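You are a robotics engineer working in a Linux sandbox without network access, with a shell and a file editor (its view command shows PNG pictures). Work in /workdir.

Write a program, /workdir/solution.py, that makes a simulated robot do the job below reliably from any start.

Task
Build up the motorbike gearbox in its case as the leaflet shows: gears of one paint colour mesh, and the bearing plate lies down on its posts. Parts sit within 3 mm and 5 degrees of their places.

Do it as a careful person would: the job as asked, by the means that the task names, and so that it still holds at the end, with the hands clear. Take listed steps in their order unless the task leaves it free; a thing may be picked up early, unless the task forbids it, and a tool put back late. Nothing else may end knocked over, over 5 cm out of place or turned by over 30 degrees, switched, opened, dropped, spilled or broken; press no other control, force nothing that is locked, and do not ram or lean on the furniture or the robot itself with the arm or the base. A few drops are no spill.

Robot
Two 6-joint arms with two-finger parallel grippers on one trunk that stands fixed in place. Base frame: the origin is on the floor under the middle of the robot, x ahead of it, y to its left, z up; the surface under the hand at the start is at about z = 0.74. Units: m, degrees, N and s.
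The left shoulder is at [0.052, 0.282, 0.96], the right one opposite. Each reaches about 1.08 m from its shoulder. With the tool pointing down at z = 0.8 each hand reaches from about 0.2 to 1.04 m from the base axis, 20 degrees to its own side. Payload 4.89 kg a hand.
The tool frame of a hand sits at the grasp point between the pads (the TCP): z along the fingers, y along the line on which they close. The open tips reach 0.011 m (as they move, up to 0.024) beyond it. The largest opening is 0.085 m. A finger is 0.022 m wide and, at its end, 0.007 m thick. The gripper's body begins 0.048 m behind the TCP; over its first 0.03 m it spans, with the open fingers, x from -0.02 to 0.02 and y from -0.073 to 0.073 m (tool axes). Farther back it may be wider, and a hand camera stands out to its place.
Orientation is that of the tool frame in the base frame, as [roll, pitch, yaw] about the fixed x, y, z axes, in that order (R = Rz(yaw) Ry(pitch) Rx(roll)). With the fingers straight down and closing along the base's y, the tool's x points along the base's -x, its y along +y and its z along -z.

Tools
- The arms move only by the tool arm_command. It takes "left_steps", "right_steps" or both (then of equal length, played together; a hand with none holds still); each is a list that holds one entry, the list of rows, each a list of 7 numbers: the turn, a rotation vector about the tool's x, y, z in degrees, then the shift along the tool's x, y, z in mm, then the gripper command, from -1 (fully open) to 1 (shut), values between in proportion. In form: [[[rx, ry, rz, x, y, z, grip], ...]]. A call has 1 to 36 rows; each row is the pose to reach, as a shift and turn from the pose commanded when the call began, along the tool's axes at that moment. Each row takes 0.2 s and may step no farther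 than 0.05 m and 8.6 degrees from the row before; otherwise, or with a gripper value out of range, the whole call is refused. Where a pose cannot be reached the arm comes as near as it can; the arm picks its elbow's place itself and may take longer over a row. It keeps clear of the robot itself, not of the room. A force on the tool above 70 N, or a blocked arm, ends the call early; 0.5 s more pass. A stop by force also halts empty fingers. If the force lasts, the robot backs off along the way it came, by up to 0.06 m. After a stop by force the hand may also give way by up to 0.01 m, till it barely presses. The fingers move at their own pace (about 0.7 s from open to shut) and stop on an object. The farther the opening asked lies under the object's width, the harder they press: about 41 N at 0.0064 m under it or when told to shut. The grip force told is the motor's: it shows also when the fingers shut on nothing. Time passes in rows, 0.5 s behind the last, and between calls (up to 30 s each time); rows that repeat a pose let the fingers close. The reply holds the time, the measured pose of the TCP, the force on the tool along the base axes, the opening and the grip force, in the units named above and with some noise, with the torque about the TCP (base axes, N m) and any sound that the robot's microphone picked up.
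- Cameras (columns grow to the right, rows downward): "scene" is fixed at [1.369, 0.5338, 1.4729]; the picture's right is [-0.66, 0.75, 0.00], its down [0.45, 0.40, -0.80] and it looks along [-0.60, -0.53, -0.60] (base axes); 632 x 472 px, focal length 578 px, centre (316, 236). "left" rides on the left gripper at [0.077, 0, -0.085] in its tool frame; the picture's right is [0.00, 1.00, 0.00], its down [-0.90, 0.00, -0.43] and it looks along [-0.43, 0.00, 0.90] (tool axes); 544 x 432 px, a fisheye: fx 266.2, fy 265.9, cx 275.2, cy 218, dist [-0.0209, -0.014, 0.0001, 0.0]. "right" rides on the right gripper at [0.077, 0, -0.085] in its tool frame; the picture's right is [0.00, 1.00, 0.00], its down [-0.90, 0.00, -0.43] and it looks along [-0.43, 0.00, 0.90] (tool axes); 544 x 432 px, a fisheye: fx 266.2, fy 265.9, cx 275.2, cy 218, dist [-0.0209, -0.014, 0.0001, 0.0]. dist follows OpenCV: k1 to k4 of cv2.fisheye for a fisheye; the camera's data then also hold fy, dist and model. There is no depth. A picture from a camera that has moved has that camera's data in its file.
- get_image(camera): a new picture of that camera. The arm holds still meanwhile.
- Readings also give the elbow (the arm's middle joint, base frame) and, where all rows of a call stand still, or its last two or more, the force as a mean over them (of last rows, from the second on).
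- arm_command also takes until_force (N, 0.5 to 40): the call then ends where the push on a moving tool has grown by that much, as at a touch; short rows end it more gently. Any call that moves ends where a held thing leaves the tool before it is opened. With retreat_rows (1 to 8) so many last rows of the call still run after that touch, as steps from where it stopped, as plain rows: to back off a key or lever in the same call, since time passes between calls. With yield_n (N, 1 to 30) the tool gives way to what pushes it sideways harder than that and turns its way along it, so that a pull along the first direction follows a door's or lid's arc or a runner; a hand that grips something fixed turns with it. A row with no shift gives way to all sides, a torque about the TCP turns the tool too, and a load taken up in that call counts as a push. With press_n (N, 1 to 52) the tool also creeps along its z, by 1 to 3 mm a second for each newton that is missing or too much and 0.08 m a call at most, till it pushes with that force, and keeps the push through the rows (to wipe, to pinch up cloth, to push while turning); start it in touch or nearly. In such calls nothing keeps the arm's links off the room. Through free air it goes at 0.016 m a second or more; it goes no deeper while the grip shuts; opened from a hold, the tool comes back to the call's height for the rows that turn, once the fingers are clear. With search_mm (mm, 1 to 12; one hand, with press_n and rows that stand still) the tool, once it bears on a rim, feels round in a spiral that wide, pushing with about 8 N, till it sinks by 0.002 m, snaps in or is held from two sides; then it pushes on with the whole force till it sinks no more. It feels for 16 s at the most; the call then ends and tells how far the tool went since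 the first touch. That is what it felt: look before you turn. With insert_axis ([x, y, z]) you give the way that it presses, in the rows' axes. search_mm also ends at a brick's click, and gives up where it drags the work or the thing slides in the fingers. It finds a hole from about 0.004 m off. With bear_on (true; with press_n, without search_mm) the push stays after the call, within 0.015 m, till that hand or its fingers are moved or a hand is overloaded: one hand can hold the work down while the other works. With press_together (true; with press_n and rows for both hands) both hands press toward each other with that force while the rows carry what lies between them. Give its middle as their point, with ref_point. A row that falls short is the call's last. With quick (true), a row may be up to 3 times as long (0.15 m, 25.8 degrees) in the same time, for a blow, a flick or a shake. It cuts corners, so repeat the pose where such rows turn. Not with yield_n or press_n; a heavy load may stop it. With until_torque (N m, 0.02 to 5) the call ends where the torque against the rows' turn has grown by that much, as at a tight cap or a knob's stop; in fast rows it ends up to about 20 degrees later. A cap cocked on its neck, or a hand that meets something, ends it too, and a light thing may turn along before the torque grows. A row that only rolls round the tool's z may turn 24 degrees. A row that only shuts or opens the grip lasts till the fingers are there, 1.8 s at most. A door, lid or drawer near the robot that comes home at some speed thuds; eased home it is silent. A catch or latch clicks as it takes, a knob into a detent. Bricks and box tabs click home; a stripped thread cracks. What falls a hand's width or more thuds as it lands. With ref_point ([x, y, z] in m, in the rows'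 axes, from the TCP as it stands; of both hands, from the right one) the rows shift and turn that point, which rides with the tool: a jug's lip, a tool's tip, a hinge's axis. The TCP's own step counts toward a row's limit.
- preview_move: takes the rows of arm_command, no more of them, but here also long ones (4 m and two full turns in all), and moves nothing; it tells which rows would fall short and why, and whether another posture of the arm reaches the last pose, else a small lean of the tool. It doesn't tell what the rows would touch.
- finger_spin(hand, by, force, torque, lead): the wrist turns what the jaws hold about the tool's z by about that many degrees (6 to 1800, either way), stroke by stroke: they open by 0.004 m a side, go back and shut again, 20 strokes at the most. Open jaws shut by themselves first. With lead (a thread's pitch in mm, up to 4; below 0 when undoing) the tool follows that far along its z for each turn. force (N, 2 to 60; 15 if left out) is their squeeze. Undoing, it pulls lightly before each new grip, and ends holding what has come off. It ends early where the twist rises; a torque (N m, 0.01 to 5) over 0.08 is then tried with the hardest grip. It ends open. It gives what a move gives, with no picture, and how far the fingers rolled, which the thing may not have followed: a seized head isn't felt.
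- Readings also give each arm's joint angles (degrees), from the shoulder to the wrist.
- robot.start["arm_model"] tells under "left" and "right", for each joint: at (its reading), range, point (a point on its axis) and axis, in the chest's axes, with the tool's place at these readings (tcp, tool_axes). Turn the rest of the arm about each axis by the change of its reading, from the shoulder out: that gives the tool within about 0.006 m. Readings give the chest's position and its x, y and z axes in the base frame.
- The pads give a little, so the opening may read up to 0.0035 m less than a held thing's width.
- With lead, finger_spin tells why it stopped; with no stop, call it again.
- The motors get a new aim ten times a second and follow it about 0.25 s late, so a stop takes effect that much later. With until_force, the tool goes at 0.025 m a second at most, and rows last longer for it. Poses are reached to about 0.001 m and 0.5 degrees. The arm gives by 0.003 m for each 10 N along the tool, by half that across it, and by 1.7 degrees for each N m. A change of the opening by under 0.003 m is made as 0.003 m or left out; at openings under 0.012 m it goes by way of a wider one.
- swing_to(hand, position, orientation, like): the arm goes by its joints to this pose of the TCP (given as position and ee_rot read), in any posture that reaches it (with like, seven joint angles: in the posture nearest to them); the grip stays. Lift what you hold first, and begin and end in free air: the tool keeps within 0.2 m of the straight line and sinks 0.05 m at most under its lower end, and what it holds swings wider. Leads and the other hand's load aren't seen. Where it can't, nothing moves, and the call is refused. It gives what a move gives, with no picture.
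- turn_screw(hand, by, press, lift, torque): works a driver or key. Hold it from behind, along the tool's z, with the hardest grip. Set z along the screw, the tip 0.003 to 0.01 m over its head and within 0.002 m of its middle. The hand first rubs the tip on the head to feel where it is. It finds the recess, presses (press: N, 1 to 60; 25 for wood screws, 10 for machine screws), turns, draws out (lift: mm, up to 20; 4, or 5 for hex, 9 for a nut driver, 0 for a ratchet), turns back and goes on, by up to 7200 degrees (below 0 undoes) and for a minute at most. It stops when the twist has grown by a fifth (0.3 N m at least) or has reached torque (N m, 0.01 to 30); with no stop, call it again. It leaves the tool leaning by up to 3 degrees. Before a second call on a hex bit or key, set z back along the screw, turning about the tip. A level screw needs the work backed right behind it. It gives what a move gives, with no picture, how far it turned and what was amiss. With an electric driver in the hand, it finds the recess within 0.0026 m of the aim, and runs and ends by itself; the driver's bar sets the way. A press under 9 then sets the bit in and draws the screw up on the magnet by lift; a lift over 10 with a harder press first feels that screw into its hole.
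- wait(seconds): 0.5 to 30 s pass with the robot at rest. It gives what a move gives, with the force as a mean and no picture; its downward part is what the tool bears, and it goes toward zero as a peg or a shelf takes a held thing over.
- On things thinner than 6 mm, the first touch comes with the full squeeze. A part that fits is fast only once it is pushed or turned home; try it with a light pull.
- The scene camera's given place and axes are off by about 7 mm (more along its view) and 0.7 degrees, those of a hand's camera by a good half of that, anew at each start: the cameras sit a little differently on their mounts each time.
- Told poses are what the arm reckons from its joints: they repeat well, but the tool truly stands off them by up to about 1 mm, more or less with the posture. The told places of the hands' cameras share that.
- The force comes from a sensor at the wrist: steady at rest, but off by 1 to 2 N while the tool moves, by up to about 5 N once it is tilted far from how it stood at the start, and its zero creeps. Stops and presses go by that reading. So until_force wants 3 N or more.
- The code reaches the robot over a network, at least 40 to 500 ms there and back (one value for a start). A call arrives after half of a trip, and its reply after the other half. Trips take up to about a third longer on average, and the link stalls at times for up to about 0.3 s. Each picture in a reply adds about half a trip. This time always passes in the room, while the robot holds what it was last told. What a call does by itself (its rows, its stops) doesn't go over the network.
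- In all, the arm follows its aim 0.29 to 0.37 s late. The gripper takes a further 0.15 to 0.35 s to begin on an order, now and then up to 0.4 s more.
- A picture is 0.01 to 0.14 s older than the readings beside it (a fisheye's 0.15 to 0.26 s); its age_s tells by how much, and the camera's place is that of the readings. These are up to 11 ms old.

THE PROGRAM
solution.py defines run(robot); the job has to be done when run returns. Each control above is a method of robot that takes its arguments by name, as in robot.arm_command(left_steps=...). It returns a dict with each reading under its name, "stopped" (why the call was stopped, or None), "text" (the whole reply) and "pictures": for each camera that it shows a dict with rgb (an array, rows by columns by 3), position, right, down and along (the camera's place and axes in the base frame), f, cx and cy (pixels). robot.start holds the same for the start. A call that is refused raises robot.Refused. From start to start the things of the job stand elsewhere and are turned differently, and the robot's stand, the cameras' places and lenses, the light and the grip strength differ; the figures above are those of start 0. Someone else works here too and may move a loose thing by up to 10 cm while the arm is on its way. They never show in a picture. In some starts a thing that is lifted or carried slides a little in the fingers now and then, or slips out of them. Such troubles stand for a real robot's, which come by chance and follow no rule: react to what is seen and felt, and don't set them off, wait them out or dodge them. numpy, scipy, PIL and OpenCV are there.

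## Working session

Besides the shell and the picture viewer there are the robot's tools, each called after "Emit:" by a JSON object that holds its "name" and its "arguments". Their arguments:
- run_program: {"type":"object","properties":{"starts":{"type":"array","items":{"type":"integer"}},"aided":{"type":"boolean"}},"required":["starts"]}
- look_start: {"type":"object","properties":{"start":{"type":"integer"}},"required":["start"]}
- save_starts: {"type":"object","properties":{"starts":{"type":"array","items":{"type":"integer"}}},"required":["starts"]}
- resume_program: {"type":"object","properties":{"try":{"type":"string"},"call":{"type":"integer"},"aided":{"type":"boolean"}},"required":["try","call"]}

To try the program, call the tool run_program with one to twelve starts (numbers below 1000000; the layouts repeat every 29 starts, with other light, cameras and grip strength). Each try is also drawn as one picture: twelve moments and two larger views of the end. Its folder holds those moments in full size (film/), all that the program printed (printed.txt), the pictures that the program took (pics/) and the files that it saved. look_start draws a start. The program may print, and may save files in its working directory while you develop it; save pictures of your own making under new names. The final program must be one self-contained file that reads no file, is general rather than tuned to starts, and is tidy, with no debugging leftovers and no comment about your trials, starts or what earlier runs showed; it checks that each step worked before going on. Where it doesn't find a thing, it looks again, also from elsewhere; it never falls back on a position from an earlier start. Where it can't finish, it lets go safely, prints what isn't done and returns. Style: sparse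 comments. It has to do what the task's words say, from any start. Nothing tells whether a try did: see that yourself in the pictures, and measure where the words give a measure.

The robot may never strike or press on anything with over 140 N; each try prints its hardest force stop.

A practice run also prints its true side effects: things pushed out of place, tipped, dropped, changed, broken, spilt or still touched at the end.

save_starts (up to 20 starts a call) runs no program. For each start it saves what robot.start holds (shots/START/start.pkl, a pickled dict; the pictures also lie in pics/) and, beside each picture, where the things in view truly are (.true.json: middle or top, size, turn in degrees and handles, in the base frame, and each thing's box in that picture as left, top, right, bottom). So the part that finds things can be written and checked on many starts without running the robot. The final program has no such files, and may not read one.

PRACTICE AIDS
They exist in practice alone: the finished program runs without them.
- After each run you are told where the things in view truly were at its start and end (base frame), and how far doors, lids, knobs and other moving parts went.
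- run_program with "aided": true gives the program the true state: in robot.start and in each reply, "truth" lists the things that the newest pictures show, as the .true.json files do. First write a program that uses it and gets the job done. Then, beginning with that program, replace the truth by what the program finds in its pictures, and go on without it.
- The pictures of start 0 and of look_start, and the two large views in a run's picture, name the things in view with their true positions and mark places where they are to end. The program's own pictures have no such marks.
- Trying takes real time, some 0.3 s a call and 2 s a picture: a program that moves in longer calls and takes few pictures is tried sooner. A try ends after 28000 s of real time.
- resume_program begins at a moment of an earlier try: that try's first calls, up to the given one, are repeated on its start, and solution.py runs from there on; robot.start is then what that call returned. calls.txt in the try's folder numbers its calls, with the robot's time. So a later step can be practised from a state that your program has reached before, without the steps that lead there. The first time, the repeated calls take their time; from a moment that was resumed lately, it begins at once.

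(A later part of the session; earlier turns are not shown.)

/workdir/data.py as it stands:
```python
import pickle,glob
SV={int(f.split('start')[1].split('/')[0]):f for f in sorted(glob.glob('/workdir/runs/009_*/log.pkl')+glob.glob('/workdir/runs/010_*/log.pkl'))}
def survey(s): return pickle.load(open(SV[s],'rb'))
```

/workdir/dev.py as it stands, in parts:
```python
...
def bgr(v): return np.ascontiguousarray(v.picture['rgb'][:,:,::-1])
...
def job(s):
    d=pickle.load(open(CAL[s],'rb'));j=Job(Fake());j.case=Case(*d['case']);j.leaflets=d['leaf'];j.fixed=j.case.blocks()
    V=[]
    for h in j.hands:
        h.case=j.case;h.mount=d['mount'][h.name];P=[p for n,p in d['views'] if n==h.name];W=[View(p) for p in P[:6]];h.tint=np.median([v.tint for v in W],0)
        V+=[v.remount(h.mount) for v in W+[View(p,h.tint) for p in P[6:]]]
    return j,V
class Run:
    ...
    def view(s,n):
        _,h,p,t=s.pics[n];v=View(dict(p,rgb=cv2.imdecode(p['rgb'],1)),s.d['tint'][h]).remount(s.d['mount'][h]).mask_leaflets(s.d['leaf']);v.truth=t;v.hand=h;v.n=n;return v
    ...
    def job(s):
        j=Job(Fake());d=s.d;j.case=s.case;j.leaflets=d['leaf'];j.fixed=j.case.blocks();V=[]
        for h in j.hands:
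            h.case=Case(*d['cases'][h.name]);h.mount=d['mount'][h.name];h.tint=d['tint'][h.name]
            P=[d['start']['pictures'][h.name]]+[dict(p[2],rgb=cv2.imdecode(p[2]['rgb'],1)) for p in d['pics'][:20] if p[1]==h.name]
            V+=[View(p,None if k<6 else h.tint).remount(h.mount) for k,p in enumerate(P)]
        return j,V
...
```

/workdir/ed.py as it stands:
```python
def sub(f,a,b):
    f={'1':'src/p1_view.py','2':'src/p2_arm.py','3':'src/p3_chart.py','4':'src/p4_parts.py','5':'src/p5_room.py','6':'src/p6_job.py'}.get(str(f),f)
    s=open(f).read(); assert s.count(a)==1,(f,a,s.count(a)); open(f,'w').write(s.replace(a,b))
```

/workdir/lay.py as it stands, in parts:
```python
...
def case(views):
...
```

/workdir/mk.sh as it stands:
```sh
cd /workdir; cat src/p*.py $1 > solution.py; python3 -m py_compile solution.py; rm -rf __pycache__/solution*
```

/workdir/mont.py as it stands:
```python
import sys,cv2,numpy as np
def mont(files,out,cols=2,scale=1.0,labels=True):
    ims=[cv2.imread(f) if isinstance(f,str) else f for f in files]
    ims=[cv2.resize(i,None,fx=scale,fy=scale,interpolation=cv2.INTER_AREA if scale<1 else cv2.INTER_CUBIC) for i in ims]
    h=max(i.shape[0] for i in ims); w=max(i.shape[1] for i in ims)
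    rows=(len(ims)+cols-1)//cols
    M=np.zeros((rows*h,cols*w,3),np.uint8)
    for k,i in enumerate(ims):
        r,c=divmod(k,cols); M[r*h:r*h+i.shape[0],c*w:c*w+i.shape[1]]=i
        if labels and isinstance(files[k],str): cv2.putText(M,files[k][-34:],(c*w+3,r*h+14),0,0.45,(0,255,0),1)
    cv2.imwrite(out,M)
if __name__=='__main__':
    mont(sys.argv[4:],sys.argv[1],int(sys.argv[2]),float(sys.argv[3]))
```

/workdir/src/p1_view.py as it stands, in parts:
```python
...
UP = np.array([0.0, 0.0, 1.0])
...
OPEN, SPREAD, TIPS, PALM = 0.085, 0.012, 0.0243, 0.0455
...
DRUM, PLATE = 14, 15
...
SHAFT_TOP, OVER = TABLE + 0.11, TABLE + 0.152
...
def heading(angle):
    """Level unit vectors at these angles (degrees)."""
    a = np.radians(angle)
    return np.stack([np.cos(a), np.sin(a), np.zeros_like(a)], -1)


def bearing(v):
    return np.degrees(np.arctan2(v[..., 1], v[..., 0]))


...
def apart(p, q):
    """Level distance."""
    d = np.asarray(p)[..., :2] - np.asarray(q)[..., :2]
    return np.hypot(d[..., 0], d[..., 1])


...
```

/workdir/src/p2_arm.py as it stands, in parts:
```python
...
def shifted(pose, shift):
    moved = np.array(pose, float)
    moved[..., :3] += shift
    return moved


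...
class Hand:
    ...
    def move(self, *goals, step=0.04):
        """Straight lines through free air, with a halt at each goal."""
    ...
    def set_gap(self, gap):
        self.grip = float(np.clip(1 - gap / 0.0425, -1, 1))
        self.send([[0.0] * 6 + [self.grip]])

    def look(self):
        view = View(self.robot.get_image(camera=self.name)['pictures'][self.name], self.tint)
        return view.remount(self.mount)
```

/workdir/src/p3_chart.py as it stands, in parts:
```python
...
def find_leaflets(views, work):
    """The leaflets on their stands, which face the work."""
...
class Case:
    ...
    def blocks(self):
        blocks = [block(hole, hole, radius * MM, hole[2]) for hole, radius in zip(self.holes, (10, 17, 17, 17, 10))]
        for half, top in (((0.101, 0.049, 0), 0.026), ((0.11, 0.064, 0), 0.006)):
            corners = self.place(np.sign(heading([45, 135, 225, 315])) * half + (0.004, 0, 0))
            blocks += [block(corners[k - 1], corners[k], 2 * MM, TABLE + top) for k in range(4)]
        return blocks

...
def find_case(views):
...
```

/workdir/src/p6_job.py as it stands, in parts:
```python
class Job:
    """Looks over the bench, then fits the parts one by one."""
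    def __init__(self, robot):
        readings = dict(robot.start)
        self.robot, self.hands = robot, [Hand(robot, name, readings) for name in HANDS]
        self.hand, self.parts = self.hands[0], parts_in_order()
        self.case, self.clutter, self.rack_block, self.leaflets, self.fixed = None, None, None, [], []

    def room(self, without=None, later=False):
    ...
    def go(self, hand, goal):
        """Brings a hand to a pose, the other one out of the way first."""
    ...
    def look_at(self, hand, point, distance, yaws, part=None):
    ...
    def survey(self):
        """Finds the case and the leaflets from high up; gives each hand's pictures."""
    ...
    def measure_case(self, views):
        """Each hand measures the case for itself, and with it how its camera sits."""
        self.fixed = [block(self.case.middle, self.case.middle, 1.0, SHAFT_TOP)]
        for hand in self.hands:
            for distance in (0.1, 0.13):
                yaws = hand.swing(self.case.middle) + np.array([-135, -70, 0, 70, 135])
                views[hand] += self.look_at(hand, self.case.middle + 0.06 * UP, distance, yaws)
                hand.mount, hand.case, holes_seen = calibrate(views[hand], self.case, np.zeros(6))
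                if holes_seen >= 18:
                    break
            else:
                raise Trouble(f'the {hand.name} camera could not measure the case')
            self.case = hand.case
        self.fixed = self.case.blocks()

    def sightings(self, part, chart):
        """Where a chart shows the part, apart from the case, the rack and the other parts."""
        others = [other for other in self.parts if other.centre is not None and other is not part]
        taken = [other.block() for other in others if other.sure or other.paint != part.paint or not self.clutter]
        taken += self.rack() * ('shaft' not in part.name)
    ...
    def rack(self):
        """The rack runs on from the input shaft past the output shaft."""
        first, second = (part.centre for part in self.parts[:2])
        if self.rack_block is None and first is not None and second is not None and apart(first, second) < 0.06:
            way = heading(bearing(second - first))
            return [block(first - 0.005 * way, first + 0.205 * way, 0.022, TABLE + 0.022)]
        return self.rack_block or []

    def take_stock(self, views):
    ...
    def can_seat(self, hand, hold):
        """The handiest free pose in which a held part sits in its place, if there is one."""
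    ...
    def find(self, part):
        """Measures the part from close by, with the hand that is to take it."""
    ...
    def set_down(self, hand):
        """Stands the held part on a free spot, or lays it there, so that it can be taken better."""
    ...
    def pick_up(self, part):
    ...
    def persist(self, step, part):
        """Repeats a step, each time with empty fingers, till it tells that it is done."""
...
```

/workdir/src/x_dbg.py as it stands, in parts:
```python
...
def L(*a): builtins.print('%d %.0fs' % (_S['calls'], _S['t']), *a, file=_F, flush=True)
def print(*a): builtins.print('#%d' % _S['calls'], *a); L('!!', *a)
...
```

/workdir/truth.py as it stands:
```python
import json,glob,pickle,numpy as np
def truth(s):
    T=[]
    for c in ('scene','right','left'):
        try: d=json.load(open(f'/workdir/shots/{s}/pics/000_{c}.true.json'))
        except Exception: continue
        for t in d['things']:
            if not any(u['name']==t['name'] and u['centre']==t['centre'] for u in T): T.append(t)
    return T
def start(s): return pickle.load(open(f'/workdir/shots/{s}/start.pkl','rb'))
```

```bash
cd /workdir && grep -n "dowel" runs/026_start50/dbg.txt | cut -c1-130 | head -50; awk '$1>=400 && $1<=470' runs/026_start31/dbg.txt | cut -c1-220; awk '$1>=100 && $1<=122' runs/026_start31/dbg.txt | cut -c1-220; awk '$1>=255 && $1<=300' runs/026_start29/dbg.txt | cut -c1-180
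```

```text
5:66 173s inspect case dowel 0.00 [1058.4  -27.8  745. ] [0.93, 0.36, 0.0] true[-8.4 -2.2  8. ] tilt 0 yaw -4.0
6:80 211s inspect case dowel 0.85 [907.5 118.4 753. ] [0.0, 0.0, 1.0] true[-0.5 -1.4 -0. ] tilt 0 yaw -62.0
76:369 819s inspect case dowel 0.79 [1049.4  -31.5  753. ] [0.0, 0.0, 1.0] true[ 0.6  1.5 -0. ] tilt 0 yaw -4.0
77:369 819s !! Trying again: the case dowel could not be taken where it was.
78:381 860s inspect case dowel 0.79 [1049.5  -31.5  753. ] [0.0, 0.0, 1.0] true[ 0.5  1.5 -0. ] tilt 0 yaw -4.0
79:381 860s !! Trying again: the case dowel could not be taken where it was.
80:422 973s inspect case dowel 0.03 [778.1 -36.8 759. ] [0.0, 0.0, 1.0] true[128.9 153.8  -6. ] tilt 0 yaw -62.0
81:435 1010s inspect case dowel 0.00 [ 717.5 -245.   753. ] [0.0, 0.0, 1.0] true[332.5 215.   -0. ] tilt 0 yaw -4.0
82:439 1015s inspect case dowel 0.00 [ 730.5 -139.4  753. ] [0.0, 0.0, 1.0] true[176.5 256.4  -0. ] tilt 0 yaw -62.0
83:464 1091s inspect case dowel 0.33 [ 906.1 -494.2  745. ] [-0.4, -0.92, 0.0] true[143.9 464.2   8. ] tilt 0 yaw -4.0
84:470 1104s !! Trying again: the fingers did not close on the case dowel.
85:478 1121s inspect case dowel 0.13 [ 906.1 -493.6  745. ] [-0.35, -0.94, 0.0] true[143.9 463.6   8. ] tilt 0 yaw -4.0
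86:489 1150s inspect case dowel 0.41 [ 850.4 -524.9  753. ] [0.0, 0.0, 1.0] true[199.6 494.9  -0. ] tilt 0 yaw -4.0
87:495 1161s !! Trying again: the fingers did not close on the case dowel.
88:503 1179s inspect case dowel 0.42 [ 853.4 -522.7  753. ] [0.0, 0.0, 1.0] true[196.6 492.7  -0. ] tilt 0 yaw -4.0
89:509 1191s !! Trying again: the fingers did not close on the case dowel.
90:521 1222s inspect case dowel 0.43 [ 902.2 -550.3  753. ] [0.0, 0.0, 1.0] true[147.8 520.3  -0. ] tilt 0 yaw -4.0
91:527 1234s !! Trying again: the fingers did not close on the case dowel.
92:535 1251s inspect case dowel 0.41 [ 902.6 -550.5  753. ] [0.0, 0.0, 1.0] true[147.4 520.5  -0. ] tilt 0 yaw -4.0
93:541 1262s !! Trying again: the fingers did not close on the case dowel.
94:556 1300s inspect case dowel 0.40 [ 904.2 -498.4  753. ] [0.0, 0.0, 1.0] true[145.8 468.4  -0. ] tilt 0 yaw -4.0
95:562 1311s !! Trying again: the fingers did not close on the case dowel.
96:581 1363s inspect case dowel 0.41 [ 851.  -574.2  753. ] [0.0, 0.0, 1.0] true[199.  544.2  -0. ] tilt 0 yaw -4.0
97:587 1374s !! Trying again: the fingers did not close on the case dowel.
98:595 1392s inspect case dowel 0.42 [ 851.2 -574.6  753. ] [0.0, 0.0, 1.0] true[198.8 544.6  -0. ] tilt 0 yaw -4.0
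99:601 1404s !! Trying again: the fingers did not close on the case dowel.
100:613 1434s inspect case dowel 0.43 [ 900.2 -602.2  753. ] [0.0, 0.0, 1.0] true[149.8 572.2  -0. ] tilt 0 yaw -4.0
101:619 1446s !! Trying again: the fingers did not close on the case dowel.
102:627 1463s inspect case dowel 0.44 [ 900.3 -602.6  753. ] [0.0, 0.0, 1.0] true[149.7 572.6  -0. ] tilt 0 yaw -4.0
103:633 1475s !! Trying again: the fingers did not close on the case dowel.
104:633 1475s !! Stopped: too many tries with the case dowel.
105:634 1479s !! Not fitted: case dowel, case dowel, selector drum, bearing plate.
401 866s   set down [759.6 115.6 792.  -14.9   0.1]
405 878s inspect bearing plate 1.00 [759.8 116.1 745. ] [-0.97, 0.26, -0.0] true[-0.8 -0.1  0. ] tilt 0 yaw 165.0
410 890s   took right [759.8 116.1 765.  -14.9   0. ] gap 39.9 hold [-0.5  0.  20.7]
411 892s     {} [771.1   8.7 891.1] [0.7, -0.2, -0.2] 0.0013 stopped in row 5 (right hand): the held thing left the tool; the commanded pose is now the measured one
411 892s !! Trying again: the bearing plate slipped out of the fingers.
102 250s   felt -0.4
105 256s inspect white output gear 0.94 [ 726.7 -419.6  746. ] [0.0, 0.0, 1.0] true[ 0.3 -0.4 -0. ] tilt 0 yaw -5.0
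110 267s   took right [ 726.7 -419.6  762.6   90.     0. ] gap 59.1 hold [ 0.5 -0.  16.3]
112 270s   slide [0.3 1.1 0. ] true[ 0.6  2.2 -1. ] tilt 1 yaw -6.0
114 276s     {'until_force': 6} [ 789.  -119.3  824. ] [0.4, -0.1, 0.3] 0.0228 stopped in row 14 (right hand): the held thing left the tool; the commanded pose is now the measured one
114 276s !! the white output gear slipped out of the fingers over its place
120 290s   felt -0.1
258 573s inspect red input gear 0.80 [ 480.7 -338.4  746. ] [0.0, 0.0, 1.0] true[-0.7  0.4  0. ] tilt 0 yaw -73.0
263 584s   took left [ 480.7 -338.4  766.1    0.     0. ] gap 38.3 hold [-0.2  0.  20. ]
265 589s   slide [0.3 0.6 0. ] true[ 0.3 -0.3 -0. ] tilt 1 yaw 13.0
270 598s   lowered [ 0.4 -1.2  6.6  0.2  0.1]
276 612s     {'press_n': 12} [690.4 -74.7 842.6] [-1.1, -0.9, 11.6] 0.0176 
278 615s   felt 5.8
278 615s !! Trying again: the red input gear is not home: the fingers felt +6 mm.
283 628s   took left [690.1 -74.3 832.4  90.    0. ] gap 38.9 hold [ 0.6 -0.  20.2]
285 629s   slide [0. 0. 0.] true[-0.1 -2.1  0.8] tilt 5 yaw 9.0
290 638s   lowered [-0.4  0.2 -0.4  0.4  0. ]
296 650s   felt -0.5
299 658s inspect blue input gear 1.00 [879.4  21.5 746. ] [0.0, 0.0, 1.0] true[-0.4  0.5 -0. ] tilt 0 yaw 153.0
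```

```bash
cd /workdir && rm -f v/a.png && python3 - <<'E'
from dev import *
r=Run('026_start31')
ns=[n for n in sorted(r.pics) if 411<n<430][:4]
V=[r.view(n) for n in ns]
print(ns,[ (t['centre'],t['tilt'],t['yaw']) for t in V[0].truth if 'plate' in t['name']], [t for t in V[0].truth if 'plate' in t['name']][0])
cv2.imwrite('v/a.png',np.vstack([np.hstack([bgr(v) for v in V[:2]]),np.hstack([bgr(v) for v in V[2:4]])]))
E
awk '$1>=392 && $1<=412' runs/026_start31/all.txt | cut -c1-170; awk '$1>=264 && $1<=272' runs/026_start29/all.txt | cut -c1-190
```

```text
[414, 416, 418, 421] [([0.771, 0.057, 0.766], 18, 147.0)] {'name': 'bearing plate', 'centre': [0.771, 0.057, 0.766], 'size': [0.192, 0.04, 0.01], 'yaw': 147.0, 'tilt': 18, 'foot_top_z': [0.74, 0.792]}
393 l 3 [-0.1 -0.1  0.2 -1.   0.3 41.1 -1. ] -> [823.3 174.4 803.5] [-179.9, -0.1, 151.4] [-0.8, -0.3, 0.4] 0.0851 
394 l 1 [ 0.   0.   0.   0.   0.   0.  -0.2] -> [823.4 174.4 803.5] [179.8, -0.1, 151.4] [-0.9, -0.3, 0.5] 0.0525 
395 l 9 [ 0.2 -0.1 -0.3 -0.2 -0.6 38.5 -0.2] until_force=5.0 -> [823.8 173.4 764.8] [179.8, -0.1, 151.4] [-0.9, -0.3, 0.3] 0.0525 
396 l 1 [0. 0. 0. 0. 0. 0. 1.] -> [823.8 173.5 764.7] [-179.9, 0.0, 151.7] [-0.9, -0.4, 0.4] 0.0399 
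397 l 7 [ -0.1   0.    0.   -0.   -0.2 -38.1   1. ] -> [823.9 173.4 802.7] [-179.8, -0.1, 151.7] [-0.7, -0.6, -2.4] 0.0399 
398 l 4 [ -0.2  -0.  -13.3  28.9 -81.3   8.2   1. ] -> [759.5 115.6 794.7] [180.0, 0.1, 165.1] [-0.3, 0.4, -1.8] 0.0399 
399 l 7 [-0.   0.2  0.1 -0.4 -0.  33.9  1. ] until_force=3.5 -> [759.7 115.9 764.8] [180.0, 0.0, 165.1] [-0.9, -0.2, -0.8] 0.0399 stopped in row 7 (left hand): the force 
400 l 1 [ 0.   0.   0.   0.   0.   0.  -0.3] -> [759.8 115.9 765. ] [180.0, 0.1, 165.1] [-0.5, -0.6, 0.5] 0.0568 
401 l 3 [  0.   -0.   -0.   -0.    0.  -27.5  -0.3] -> [759.6 115.6 792. ] [180.0, 0.1, 165.1] [-0.1, -0.3, -0.6] 0.0568 
402 l 18 [  -0.     0.1  -14.9  441.8  342.1 -348.8   -0.3] -> [ 422.2  560.4 1141.9] [179.8, 0.2, 179.5] [-0.6, -0.6, 0.2] 0.0564 
403 r 22 [  -0.3    0.1   15.1 -339.3  675.8  293.3    1. ] -> [758.8 115.1 844. ] [-180.0, -0.1, 165.0] [0.9, -0.5, 0.4] 0.0 
404 r 1 [ 0.  0.  0.  0.  0.  0. -1.] -> [758.7 115.2 844. ] [179.9, -0.1, 165.0] [0.7, -0.1, 0.1] 0.0851 
406 r 3 [ 0.1 -0.1 -0.1 -0.9  1.1 41.  -1. ] -> [760.5 116.2 803.9] [-179.8, 0.3, 165.0] [0.4, -0.4, 0.6] 0.0851 
407 r 1 [ 0.   0.   0.   0.   0.   0.  -0.2] -> [760.8 116.3 803. ] [-179.9, 0.3, 165.0] [0.1, -0.3, 0.6] 0.0521 
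408 r 9 [-0.1  0.3 -0.1  1.1 -0.4 38.  -0.2] until_force=5.0 -> [759.3 115.8 765.7] [180.0, -0.2, 165.0] [0.8, -0.2, 0.3] 0.0521 
409 r 1 [0. 0. 0. 0. 0. 0. 1.] -> [759.4 115.9 766. ] [180.0, -0.2, 165.0] [0.7, -0.3, 0.4] 0.0399 
410 r 7 [  0.   -0.2  -0.1   0.2  -0.1 -37.7   1. ] -> [759.4 115.8 803.6] [180.0, -0.2, 165.0] [0.3, -0.4, -2.1] 0.0399 
411 r 15 [  -0.1   -0.2   78.3  -98.3 -252.7  -87.4    1. ] -> [771.1   8.7 891.1] [-180.0, 0.1, 134.1] [0.7, -0.2, -0.2] 0.0013 stopped in row 5 (right hand): the held t
412 r 9 [  0.    0.1  52.3  -0.   -0.  -18.9   1. ] -> [771.    8.7 909.8] [-180.0, 0.2, 81.7] [0.6, 0.2, 0.2] 0.0 
264 l 19 [  -0.2   -0.3  -86.1 -208.6  264.2  -88.6    1. ] -> [689.7 -74.9 892. ] [-179.7, 0.2, -94.0] [-0.4, -0.4, -0.7] 0.0383 
266 l 2 [-0.3  0.2  0.1  0.2 -0.3  8.   1. ] until_force=5.0 -> [690.3 -74.8 884.5] [179.9, -0.1, -93.9] [0.0, -0.1, 0.0] 0.0383 
267 l 2 [ 0.1 -0.1  0.1  0.2  0.1  0.4  1. ] -> [690.4 -74.6 884.3] [179.9, -0.1, -93.9] [-0.1, 0.2, 0.1] 0.0383 
268 l 2 [ 0.1 -0.1  0.1  0.4  0.2  0.2  1. ] -> [689.5 -75.4 883. ] [179.9, -0.1, -94.4] [-0.2, 0.1, 0.1] 0.0383 
269 l 2 [ 0.1 -0.1 -0.2 -0.2 -0.4 -0.7  1. ] -> [690.7 -75.7 884.5] [-179.9, 0.1, -94.0] [-0.1, -0.4, -0.3] 0.0383 
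270 l 12 [-0.1  0.1  0.1 -0.4  0.8 59.   1. ] until_force=6 -> [690.5 -75.7 833.1] [-179.8, 0.1, -93.9] [-0.5, -0.8, 1.0] 0.0383 stopped in row 12 (left hand): the force on the tool changed 
271 l 1 [ 0.   0.   0.   0.   0.   0.  -0.2] -> [689.9 -74.5 833.1] [-179.9, 0.1, -93.9] [0.2, -0.1, 0.1] 0.0497 
272 l 4 [ -0.1  -0.    0.   -0.1  -0.1 -58.9  -0.2] -> [690.2 -74.7 892.1] [-179.9, 0.1, -93.9] [0.0, 0.0, -0.5] 0.0497 
```

View /workdir/v/a.png

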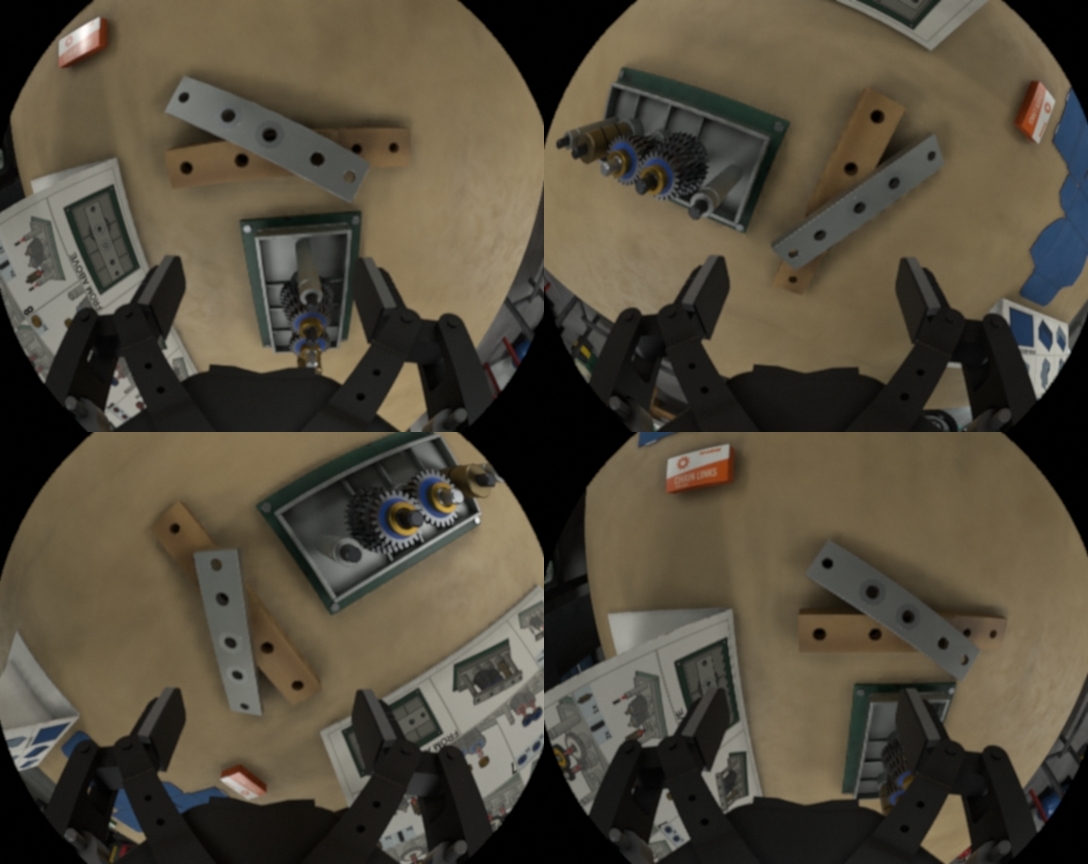

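```bash
cd /workdir && grep -h "left the tool" runs/0{18,26}*/dbg.txt | cut -c1-120
python3 - <<'E'
from ed import sub
sub(6,"""            self.case = hand.case
        self.fixed = self.case.blocks()
""","""            self.case = hand.case
            for yaw in np.arange(-22.5, -180, -45) * hand.side:
                for view in self.look_at(hand, self.case.middle + 0.06 * UP - 0.06 * heading(yaw), 0.1, [yaw]):
                    self.round.append((hand, hand.pose, view))
                    views[hand].append(view)
        self.fixed = self.case.blocks()
""")
sub(6,"""        self.case, self.clutter, self.rack_block, self.leaflets, self.fixed = None, None, None, [], []
""","""        self.case, self.clutter, self.rack_block = None, None, None
        self.leaflets, self.fixed, self.round = [], [], []
""")
open('src/x_drop.py','w').write('''
_CAP = 1000
def _snap(s, tag):
    a = _S['calls']
    for hand, pose, _ in sorted(s.round, key=lambda r: r[0] is not s.hand):
        s.go(hand, pose)
        if hand.grip > -1: hand.set_gap(OPEN)
        hand.look()
    L('SNAP', a, tag)
def _build(s):
    views = s.survey(); s.measure_case(views); s.take_stock(sum(views.values(), []))
    for k in (DRUM, 1, 0): s.find(s.parts[k])
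    s.rack_block = s.rack()
    rng = np.random.default_rng(int(s.case.middle[0] * 1e6))
    plan = min(_PLAN, key=lambda q: apart(q[0], s.parts[0].centre))
    for p in s.parts[:plan[1]]: s.persist(s.fit, p)
    _snap(s, 'ref %d' % plan[1])
    for k in plan[2]:
        p = s.parts[k]
        try:
            hand = s.pick_up(p); seated = s.can_seat(hand, hand.hold)
            if seated is None:
                s.set_down(hand); hand = s.pick_up(p); seated = s.can_seat(hand, hand.hold)
            if seated is None: s.set_down(hand); continue
            above = shifted(seated, (SHAFT_TOP + 0.015 - p.seat) * UP)
            way = heading(bearing(hand.position - above[:3])); d = rng.uniform(0.025, 0.085)
            s.go(hand, shifted(above, way * (d + 0.01)))
            hand.hold = None; p.centre = None; hand.set_gap(p.width + 0.01)
            hand.move(shifted(hand.pose, 0.02 * UP))
            _snap(s, 'drop %d' % k)
        except Slipped as e:
            print(e); _snap(s, 'drop %d' % k)
        except Trouble as e:
            print(e)
            if s.hand.hold: return
Job.build = _build
Job.leads = lambda s, p: [(p.centre, p.axis)] if p.centre is not None else []
''')
from truth import *
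P=[]
for s,K,D in ((59,0,[0,1,3,12,7,15]),(67,2,[2,3,5,10,13,14]),(72,4,[4,5,11,12,13,15]),(73,6,[6,7,10,12,14]),(75,8,[8,9,10,11,13,15]),(82,10,[10,11,12,13,14,15]),(64,1,[1,2,9,12,13,14])):
    P.append(([t['centre'] for t in truth(s%29) if t['name']=='input shaft'][0],K,D))
open('src/x_drop.py','a').write('_PLAN = %r\n'%P)
print(P)
E
sh mk.sh "src/x_dbg.py src/x_drop.py"
```

```text
448 954s     {} [776.1  65.  896.3] [0.9, -0.8, 0.0] 0.0 stopped in row 10 (left hand): the held thing left the tool; th
570 1181s     {} [825.9 -51.7 852.1] [-0.3, 1.0, -0.6] 0.0 stopped in row 13 (right hand): the held thing left the tool;
318 694s     {} [839.8  21.7 802.9] [0.0, -0.4, -0.5] 0.0344 stopped in row 7 (left hand): the held thing left the tool;
352 767s     {} [ 740.7 -183.9  853. ] [0.0, 0.0, -0.2] 0.018 stopped in row 4 (right hand): the held thing left the too
114 276s     {'until_force': 6} [ 789.  -119.3  824. ] [0.4, -0.1, 0.3] 0.0228 stopped in row 14 (right hand): the held 
411 892s     {} [771.1   8.7 891.1] [0.7, -0.2, -0.2] 0.0013 stopped in row 5 (right hand): the held thing left the tool
249 566s     {} [ 634.1 -179.3  804.3] [-0.3, -0.2, -0.4] 0.0275 stopped in row 7 (right hand): the held thing left the 
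182 392s     {} [ 930.  -106.7  805.3] [0.1, 0.4, 0.0] 0.0 stopped in row 6 (right hand): the held thing left the tool; 
[([0.783, -0.182, 0.795], 0, [0, 1, 3, 12, 7, 15]), ([0.767, -0.122, 0.795], 2, [2, 3, 5, 10, 13, 14]), ([0.734, -0.235, 0.795], 4, [4, 5, 11, 12, 13, 15]), ([0.805, -0.008, 0.795], 6, [6, 7, 10, 12, 14]), ([0.828, -0.119, 0.795], 8, [8, 9, 10, 11, 13, 15]), ([0.77, -0.047, 0.795], 10, [10, 11, 12, 13, 14, 15]), ([0.632, 0.097, 0.795], 1, [1, 2, 9, 12, 13, 14])]
```

Emit:
{"name": "run_program", "arguments": {"starts": [59,67,72,73,75,82,64], "aided": true}}

```text
start 59: the program ran to its end; ended at 464 s after 232 calls; force stops 0; side effects: none; picture: runs/027_start59/film.png
truly, at the start (base frame, m): input shaft middle [0.783, -0.182, 0.795], turned -79.0 degrees; output shaft middle [0.729, -0.192, 0.795], turned -79.0 degrees; selector drum middle [0.75, -0.328, 0.789], turned 114.0 degrees; first input gear middle [0.501, -0.102, 0.746], turned 35.0 degrees; first output gear middle [0.563, 0.152, 0.746], turned 174.0 degrees; second input gear middle [0.536, -0.039, 0.746], turned -58.0 degrees; second output gear middle [0.879, 0.022, 0.746], turned 42.0 degrees; third input gear middle [0.868, 0.276, 0.746], turned 128.0 degrees; third output gear middle [0.614, -0.057, 0.746], turned -164.0 degrees; fourth input gear middle [0.74, 0.25, 0.746], turned -44.0 degrees; fourth output gear middle [0.527, 0.262, 0.746], turned 34.0 degrees; thrust collar middle [0.863, -0.177, 0.745], turned -70.0 degrees; case dowel middle [0.558, -0.291, 0.753], turned -124.0 degrees; thrust collar middle [0.872, -0.051, 0.745], turned 146.0 degrees; case dowel middle [0.619, 0.044, 0.753], turned -25.0 degrees; bearing plate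 middle [0.781, -0.265, 0.745], turned 6.0 degrees
truly, at the end (base frame, m): input shaft middle [0.426, -0.001, 0.748], turned -138.0 degrees; output shaft middle [0.524, -0.13, 0.748], turned -77.0 degrees; selector drum middle [0.75, -0.328, 0.789], turned 114.0 degrees; first input gear middle [0.501, -0.102, 0.746], turned 35.0 degrees; first output gear middle [0.563, 0.152, 0.746], turned 174.0 degrees; second input gear middle [0.536, -0.039, 0.746], turned -58.0 degrees; second output gear middle [0.879, 0.022, 0.746], turned 42.0 degrees; third input gear middle [0.801, 0.102, 0.75], turned -49.0 degrees; third output gear middle [0.614, -0.057, 0.746], turned -164.0 degrees; fourth input gear middle [0.74, 0.25, 0.746], turned -44.0 degrees; fourth output gear middle [0.527, 0.262, 0.746], turned 34.0 degrees; thrust collar middle [0.863, -0.177, 0.745], turned -70.0 degrees; case dowel middle [0.558, -0.291, 0.753], turned -124.0 degrees; thrust collar middle [0.872, -0.051, 0.745], turned 146.0 degrees; case dowel middle [0.39, -0.073, 0.745], turned 42.0 degrees; bearing plate middle [0.831, -0.062, 0.762], turned -58.0 degrees
#167 the fingers met something on their way to the white input gear
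#172 the case dowel was not found
#232 Not fitted: input shaft, output shaft, white output gear, white input gear, yellow output gear, yellow input gear, red output gear, red input gear, blue input gear, blue output gear, thrust collar, thrust collar, case dowel, case dowel, selector drum, bearing plate.

start 67: the program ran to its end; ended at 721 s after 325 calls; force stops 0; side effects: none; picture: runs/027_start67/film.png
truly, at the start (base frame, m): input shaft middle [0.767, -0.122, 0.795], turned -99.0 degrees; output shaft middle [0.713, -0.113, 0.795], turned -99.0 degrees; selector drum middle [0.609, 0.077, 0.789], turned 139.0 degrees; first input gear middle [0.614, 0.255, 0.746], turned -30.0 degrees; first output gear middle [0.865, 0.281, 0.746], turned 14.0 degrees; second input gear middle [0.519, 0.253, 0.746], turned 135.0 degrees; second output gear middle [0.833, 0.061, 0.746], turned -161.0 degrees; third input gear middle [0.869, 0.157, 0.746], turned -97.0 degrees; third output gear middle [0.716, 0.275, 0.746], turned 105.0 degrees; fourth input gear middle [0.49, 0.144, 0.746], turned -71.0 degrees; fourth output gear middle [0.732, 0.363, 0.746], turned 91.0 degrees; thrust collar middle [0.514, 0.055, 0.745], turned 117.0 degrees; case dowel middle [0.572, 0.125, 0.753], turned -10.0 degrees; thrust collar middle [0.597, 0.017, 0.745], turned 37.0 degrees; case dowel middle [0.811, 0.159, 0.753], turned -76.0 degrees; bearing plate middle [0.652, -0.256, 0.745], turned -168.0 degrees
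truly, at the end (base frame, m): 
#325 Not fitted: white output gear, white input gear, yellow output gear, yellow input gear, red output gear, red input gear, blue input gear, blue output gear, thrust collar, thrust collar, case dowel, case dowel, selector drum, bearing plate.

start 72: the program ran to its end; ended at 876 s after 360 calls; force stops 0; side effects: none; picture: runs/027_start72/film.png
truly, at the start (base frame, m): input shaft middle [0.733, -0.235, 0.795], turned -94.0 degrees; output shaft middle [0.679, -0.231, 0.795], turned -94.0 degrees; selector drum middle [0.588, -0.156, 0.795], turned -138.0 degrees; first input gear middle [0.775, 0.027, 0.746], turned 117.0 degrees; first output gear middle [0.716, 0.18, 0.746], turned -96.0 degrees; second input gear middle [0.533, 0.234, 0.746], turned 141.0 degrees; second output gear middle [0.462, -0.015, 0.746], turned 13.0 degrees; third input gear middle [0.905, 0.103, 0.746], turned 111.0 degrees; third output gear middle [0.617, 0.13, 0.746], turned 2.0 degrees; fourth input gear middle [0.898, 0.221, 0.746], turned 66.0 degrees; fourth output gear middle [0.742, 0.088, 0.746], turned -174.0 degrees; thrust collar middle [0.541, 0.001, 0.745], turned 13.0 degrees; case dowel middle [0.426, -0.14, 0.753], turned 64.0 degrees; thrust collar middle [0.433, 0.053, 0.745], turned -22.0 degrees; case dowel middle [0.784, -0.182, 0.753], turned 17.0 degrees; bearing plate middle [0.562, -0.358, 0.745], turned -131.0 degrees
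truly, at the end (base frame, m): input shaft middle [0.657, -0.051, 0.801], turned 11.0 degrees; output shaft middle [0.654, -0.092, 0.801], turned -99.0 degrees; selector drum middle [0.515, -0.152, 0.755], turned -98.0 degrees; first input gear middle [0.656, -0.051, 0.783], turned 112.0 degrees; first output gear middle [0.654, -0.092, 0.783], turned -110.0 degrees; second input gear middle [0.516, -0.046, 0.746], turned -148.0 degrees; second output gear middle [0.54, -0.101, 0.746], turned -173.0 degrees; third input gear middle [0.905, 0.103, 0.746], turned 111.0 degrees; third output gear middle [0.617, 0.13, 0.746], turned 2.0 degrees; fourth input gear middle [0.898, 0.221, 0.746], turned 66.0 degrees; fourth output gear middle [0.742, 0.088, 0.746], turned -174.0 degrees; thrust collar middle [0.541, 0.001, 0.745], turned 13.0 degrees; case dowel middle [0.633, -0.133, 0.757], turned 117.0 degrees; thrust collar middle [0.642, -0.031, 0.763], turned -122.0 degrees; case dowel middle [0.684, -0.009, 0.757], turned 148.0 degrees; bearing plate middle [0.584, -0.119, 0.762], turned -88.0 degrees
truly, parts that move: blue mailer right lid wing turns from 90 (shut) to 0 (open) degrees: 0 at the start, 0 to 0 on the way, 0 at the end
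#360 Not fitted: yellow output gear, yellow input gear, red output gear, red input gear, blue input gear, blue output gear, thrust collar, thrust collar, case dowel, case dowel, selector drum, bearing plate.

start 73: the program ran to its end; ended at 743 s after 375 calls; force stops 0; side effects: none; picture: runs/027_start73/film.png
truly, at the start (base frame, m): input shaft middle [0.805, -0.008, 0.795], turned -77.0 degrees; output shaft middle [0.751, -0.02, 0.795], turned -77.0 degrees; selector drum middle [0.695, 0.323, 0.789], turned -148.0 degrees; first input gear middle [0.495, 0.274, 0.746], turned 5.0 degrees; first output gear middle [0.809, 0.173, 0.746], turned -16.0 degrees; second input gear middle [0.46, 0.323, 0.746], turned 127.0 degrees; second output gear middle [0.79, 0.284, 0.746], turned 159.0 degrees; third input gear middle [0.619, 0.363, 0.746], turned 90.0 degrees; third output gear middle [0.453, 0.146, 0.746], turned -29.0 degrees; fourth input gear middle [0.469, -0.009, 0.746], turned 15.0 degrees; fourth output gear middle [0.534, 0.051, 0.746], turned 161.0 degrees; thrust collar middle [0.806, 0.052, 0.745], turned -132.0 degrees; case dowel middle [0.846, -0.201, 0.753], turned -77.0 degrees; thrust collar middle [0.863, -0.083, 0.745], turned -149.0 degrees; case dowel middle [0.573, 0.198, 0.753], turned 166.0 degrees; bearing plate middle [0.599, -0.164, 0.745], turned 158.0 degrees
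truly, at the end (base frame, m): input shaft middle [0.681, 0.131, 0.801], turned -161.0 degrees; output shaft middle [0.686, 0.09, 0.801], turned -81.0 degrees; selector drum middle [0.686, 0.258, 0.789], turned -77.0 degrees; first input gear middle [0.681, 0.131, 0.783], turned 1.0 degrees; first output gear middle [0.686, 0.09, 0.783], turned -22.0 degrees; second input gear middle [0.681, 0.131, 0.795], turned 130.0 degrees; second output gear middle [0.686, 0.09, 0.795], turned 158.0 degrees; third input gear middle [0.669, 0.185, 0.791], turned -179.0 degrees; third output gear middle [0.54, 0.086, 0.751], turned 122.0 degrees; fourth input gear middle [0.469, -0.009, 0.746], turned 15.0 degrees; fourth output gear middle [0.53, 0.049, 0.746], turned 167.0 degrees; thrust collar middle [0.717, 0.112, 0.757], turned 68.0 degrees; case dowel middle [0.708, 0.136, 0.757], turned 3.0 degrees; thrust collar middle [0.863, -0.083, 0.745], turned -149.0 degrees; case dowel middle [0.573, 0.198, 0.753], turned 166.0 degrees; bearing plate middle [0.599, -0.164, 0.745], turned 158.0 degrees
#375 Not fitted: red output gear, red input gear, blue input gear, blue output gear, thrust collar, thrust collar, case dowel, case dowel, selector drum, bearing plate.

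start 75: the program ran to its end; ended at 995 s after 447 calls; force stops 0; side effects: none; picture: runs/027_start75/film.png
truly, at the start (base frame, m): input shaft middle [0.828, -0.119, 0.795], turned -92.0 degrees; output shaft middle [0.773, -0.118, 0.795], turned -92.0 degrees; selector drum middle [0.57, 0.019, 0.789], turned -73.0 degrees; first input gear middle [0.599, 0.259, 0.746], turned -160.0 degrees; first output gear middle [0.788, 0.265, 0.746], turned -156.0 degrees; second input gear middle [0.523, 0.27, 0.746], turned -105.0 degrees; second output gear middle [0.87, 0.135, 0.746], turned -153.0 degrees; third input gear middle [0.86, -0.018, 0.746], turned 8.0 degrees; third output gear middle [0.484, 0.087, 0.746], turned -93.0 degrees; fourth input gear middle [0.67, 0.333, 0.746], turned 31.0 degrees; fourth output gear middle [0.893, 0.318, 0.746], turned 10.0 degrees; thrust collar middle [0.577, 0.098, 0.745], turned -9.0 degrees; case dowel middle [0.472, -0.018, 0.753], turned 148.0 degrees; thrust collar middle [0.627, 0.179, 0.745], turned -88.0 degrees; case dowel middle [0.467, -0.08, 0.753], turned -16.0 degrees; bearing plate middle [0.658, -0.298, 0.745], turned -92.0 degrees
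truly, at the end (base frame, m): input shaft middle [0.723, 0.059, 0.801], turned 13.0 degrees; output shaft middle [0.721, 0.018, 0.801], turned -95.0 degrees; selector drum middle [0.502, 0.028, 0.755], turned -98.0 degrees; first input gear middle [0.723, 0.058, 0.783], turned -164.0 degrees; first output gear middle [0.721, 0.017, 0.783], turned 111.0 degrees; second input gear middle [0.723, 0.059, 0.794], turned -109.0 degrees; second output gear middle [0.721, 0.018, 0.795], turned -158.0 degrees; third input gear middle [0.723, 0.059, 0.806], turned 7.0 degrees; third output gear middle [0.721, 0.018, 0.806], turned -92.0 degrees; fourth input gear middle [0.924, 0.266, 0.746], turned -2.0 degrees; fourth output gear middle [0.75, 0.085, 0.768], turned -24.0 degrees; thrust collar middle [0.631, 0.056, 0.745], turned 78.0 degrees; case dowel middle [0.604, -0.012, 0.745], turned -120.0 degrees; thrust collar middle [0.757, 0.129, 0.763], turned 51.0 degrees; case dowel middle [0.467, -0.08, 0.753], turned -16.0 degrees; bearing plate middle [0.583, -0.016, 0.752], turned -92.0 degrees
#447 Not fitted: blue input gear, blue output gear, thrust collar, thrust collar, case dowel, case dowel, selector drum, bearing plate.

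start 82: the program ran to its end; ended at 1023 s after 481 calls; force stops 0; side effects: none; picture: runs/027_start82/film.png
truly, at the start (base frame, m): input shaft middle [0.77, -0.047, 0.795], turned -92.0 degrees; output shaft middle [0.715, -0.045, 0.795], turned -92.0 degrees; selector drum middle [0.483, 0.004, 0.789], turned -174.0 degrees; first input gear middle [0.323, 0.24, 0.746], turned 86.0 degrees; first output gear middle [0.575, 0.271, 0.746], turned 170.0 degrees; second input gear middle [0.518, 0.062, 0.746], turned -84.0 degrees; second output gear middle [0.577, 0.118, 0.746], turned -7.0 degrees; third input gear middle [0.763, 0.338, 0.746], turned -101.0 degrees; third output gear middle [0.679, 0.318, 0.746], turned 0.0 degrees; fourth input gear middle [0.485, 0.218, 0.746], turned 91.0 degrees; fourth output gear middle [0.401, 0.298, 0.746], turned -171.0 degrees; thrust collar middle [0.631, -0.176, 0.745], turned 58.0 degrees; case dowel middle [0.787, 0.124, 0.753], turned -69.0 degrees; thrust collar middle [0.804, 0.173, 0.745], turned -86.0 degrees; case dowel middle [0.669, 0.257, 0.753], turned 104.0 degrees; bearing plate middle [0.789, -0.208, 0.745], turned 122.0 degrees
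truly, at the end (base frame, m): 
#332 the thrust collar slipped out of the fingers
#481 Not fitted: thrust collar, thrust collar, case dowel, case dowel, selector drum, bearing plate.

start 64: the program did not end by itself; ended at 145 s after 65 calls; force stops 0; side effects: none; picture: runs/027_start64/film.png
truly, at the start (base frame, m): input shaft middle [0.632, 0.097, 0.795], turned 91.0 degrees; output shaft middle [0.687, 0.098, 0.795], turned 91.0 degrees; selector drum middle [0.579, 0.025, 0.789], turned -154.0 degrees; first input gear middle [0.948, -0.153, 0.746], turned 136.0 degrees; first output gear middle [0.766, -0.337, 0.746], turned -78.0 degrees; second input gear middle [0.871, -0.161, 0.746], turned 142.0 degrees; second output gear middle [0.58, -0.222, 0.746], turned 77.0 degrees; third input gear middle [0.642, -0.324, 0.746], turned -44.0 degrees; third output gear middle [0.891, -0.232, 0.746], turned -66.0 degrees; fourth input gear middle [0.605, -0.136, 0.746], turned 21.0 degrees; fourth output gear middle [0.988, -0.248, 0.746], turned 8.0 degrees; thrust collar middle [0.789, -0.249, 0.745], turned 35.0 degrees; case dowel middle [0.691, 0.153, 0.753], turned -161.0 degrees; thrust collar middle [0.856, -0.034, 0.745], turned 107.0 degrees; case dowel middle [0.63, -0.036, 0.753], turned -42.0 degrees; bearing plate middle [0.628, 0.25, 0.745], turned 88.0 degrees
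truly, at the end (base frame, m): input shaft middle [0.632, 0.097, 0.795], turned 91.0 degrees; output shaft middle [0.687, 0.098, 0.795], turned 91.0 degrees; selector drum middle [0.579, 0.025, 0.789], turned -154.0 degrees; first input gear middle [0.948, -0.153, 0.746], turned 136.0 degrees; first output gear middle [0.766, -0.337, 0.746], turned -78.0 degrees; second input gear middle [0.871, -0.161, 0.746], turned 142.0 degrees; second output gear middle [0.58, -0.222, 0.746], turned 77.0 degrees; third input gear middle [0.642, -0.324, 0.746], turned -44.0 degrees; third output gear middle [0.891, -0.232, 0.746], turned -66.0 degrees; fourth input gear middle [0.605, -0.136, 0.746], turned 21.0 degrees; fourth output gear middle [0.988, -0.248, 0.746], turned 8.0 degrees; thrust collar middle [0.789, -0.249, 0.745], turned 35.0 degrees; case dowel middle [0.691, 0.153, 0.753], turned -161.0 degrees; thrust collar middle [0.856, -0.034, 0.745], turned 107.0 degrees; case dowel middle [0.63, -0.036, 0.753], turned -42.0 degrees; bearing plate middle [0.628, 0.25, 0.745], turned 88.0 degrees
```

```bash
cd /workdir; cat runs/027_start64/printed.txt | tail -3; dmesg 2>/dev/null | tail -3; python3 - <<'E'
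from dev import *
import resource
m=lambda:resource.getrusage(0).ru_maxrss//1024
print(m());r=Run('026_start32');print(m());j,V=r.job();print(m(),{k:str(v.dtype) for k,v in vars(V[0]).items() if getattr(v,'size',0)>1e4})
find_case(V[:12]);print('case',m());find_leaflets(V,j.case.middle);print('leaf',m());j.take_stock(V);print(m())
E
grep -h SNAP runs/027*/dbg.txt | tr '\n' ';'; awk '$1>=158 && $1<=173' runs/027_start59/dbg.txt | cut -c1-150
```

```text
92
119
432 {'grey': 'float32', 'r': 'float32', 'g': 'float32', 'b': 'float32', 'clear': 'float32', 'light': 'float32', 'bench': 'float32', 'plain': 'float32', 'paper': 'float32', 'green': 'float32', 'yellow': 'float32', 'red': 'float32', 'blue': 'float32', 'steel': 'float32'}
case 441
leaf 449
541
95 183s SNAP 77 ref 0;128 251s SNAP 109 drop 0;161 321s SNAP 142 drop 1;201 396s SNAP 182 drop 7;230 457s SNAP 211 drop 15;142 314s SNAP 123 ref 2;171 375s SNAP 152 drop 2;201 444s SNAP 182 drop 3;230 506s SNAP 211 drop 5;260 574s SNAP 241 drop 10;291 641s SNAP 272 drop 13;323 713s SNAP 304 drop 14;178 432s SNAP 159 ref 4;207 499s SNAP 188 drop 4;237 576s SNAP 218 drop 5;266 644s SNAP 247 drop 11;298 725s SNAP 279 drop 12;329 799s SNAP 310 drop 13;358 868s SNAP 339 drop 15;220 438s SNAP 201 ref 6;250 497s SNAP 231 drop 6;279 553s SNAP 260 drop 7;309 610s SNAP 290 drop 10;342 678s SNAP 323 drop 12;373 736s SNAP 354 drop 14;263 590s SNAP 243 ref 8;294 658s SNAP 275 drop 8;325 727s SNAP 306 drop 9;355 794s SNAP 336 drop 10;384 853s SNAP 365 drop 11;416 926s SNAP 397 drop 13;445 988s SNAP 426 drop 15;295 634s SNAP 275 ref 10;325 698s SNAP 306 drop 10;352 749s SNAP 332 drop 11;384 817s SNAP 365 drop 12;415 879s SNAP 396 drop 13;447 947s SNAP 428 drop 14;479 1016s SNAP 460 drop 15;161 321s SNAP 142 drop 1
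163 324s inspect white input gear 1.00 [ 501.9 -101.4  746. ] [0.0, 0.0, 1.0] true[-0.9 -0.6 -0. ] tilt 0 yaw 35.0
167 332s !! the fingers met something on their way to the white input gear
172 341s inspect case dowel 0.00 [617.3  41.1 753. ] [0.0, 0.0, 1.0] true[-227.3 -114.1   -8. ] tilt 90 yaw 42.0
172 341s !! the case dowel was not found
```

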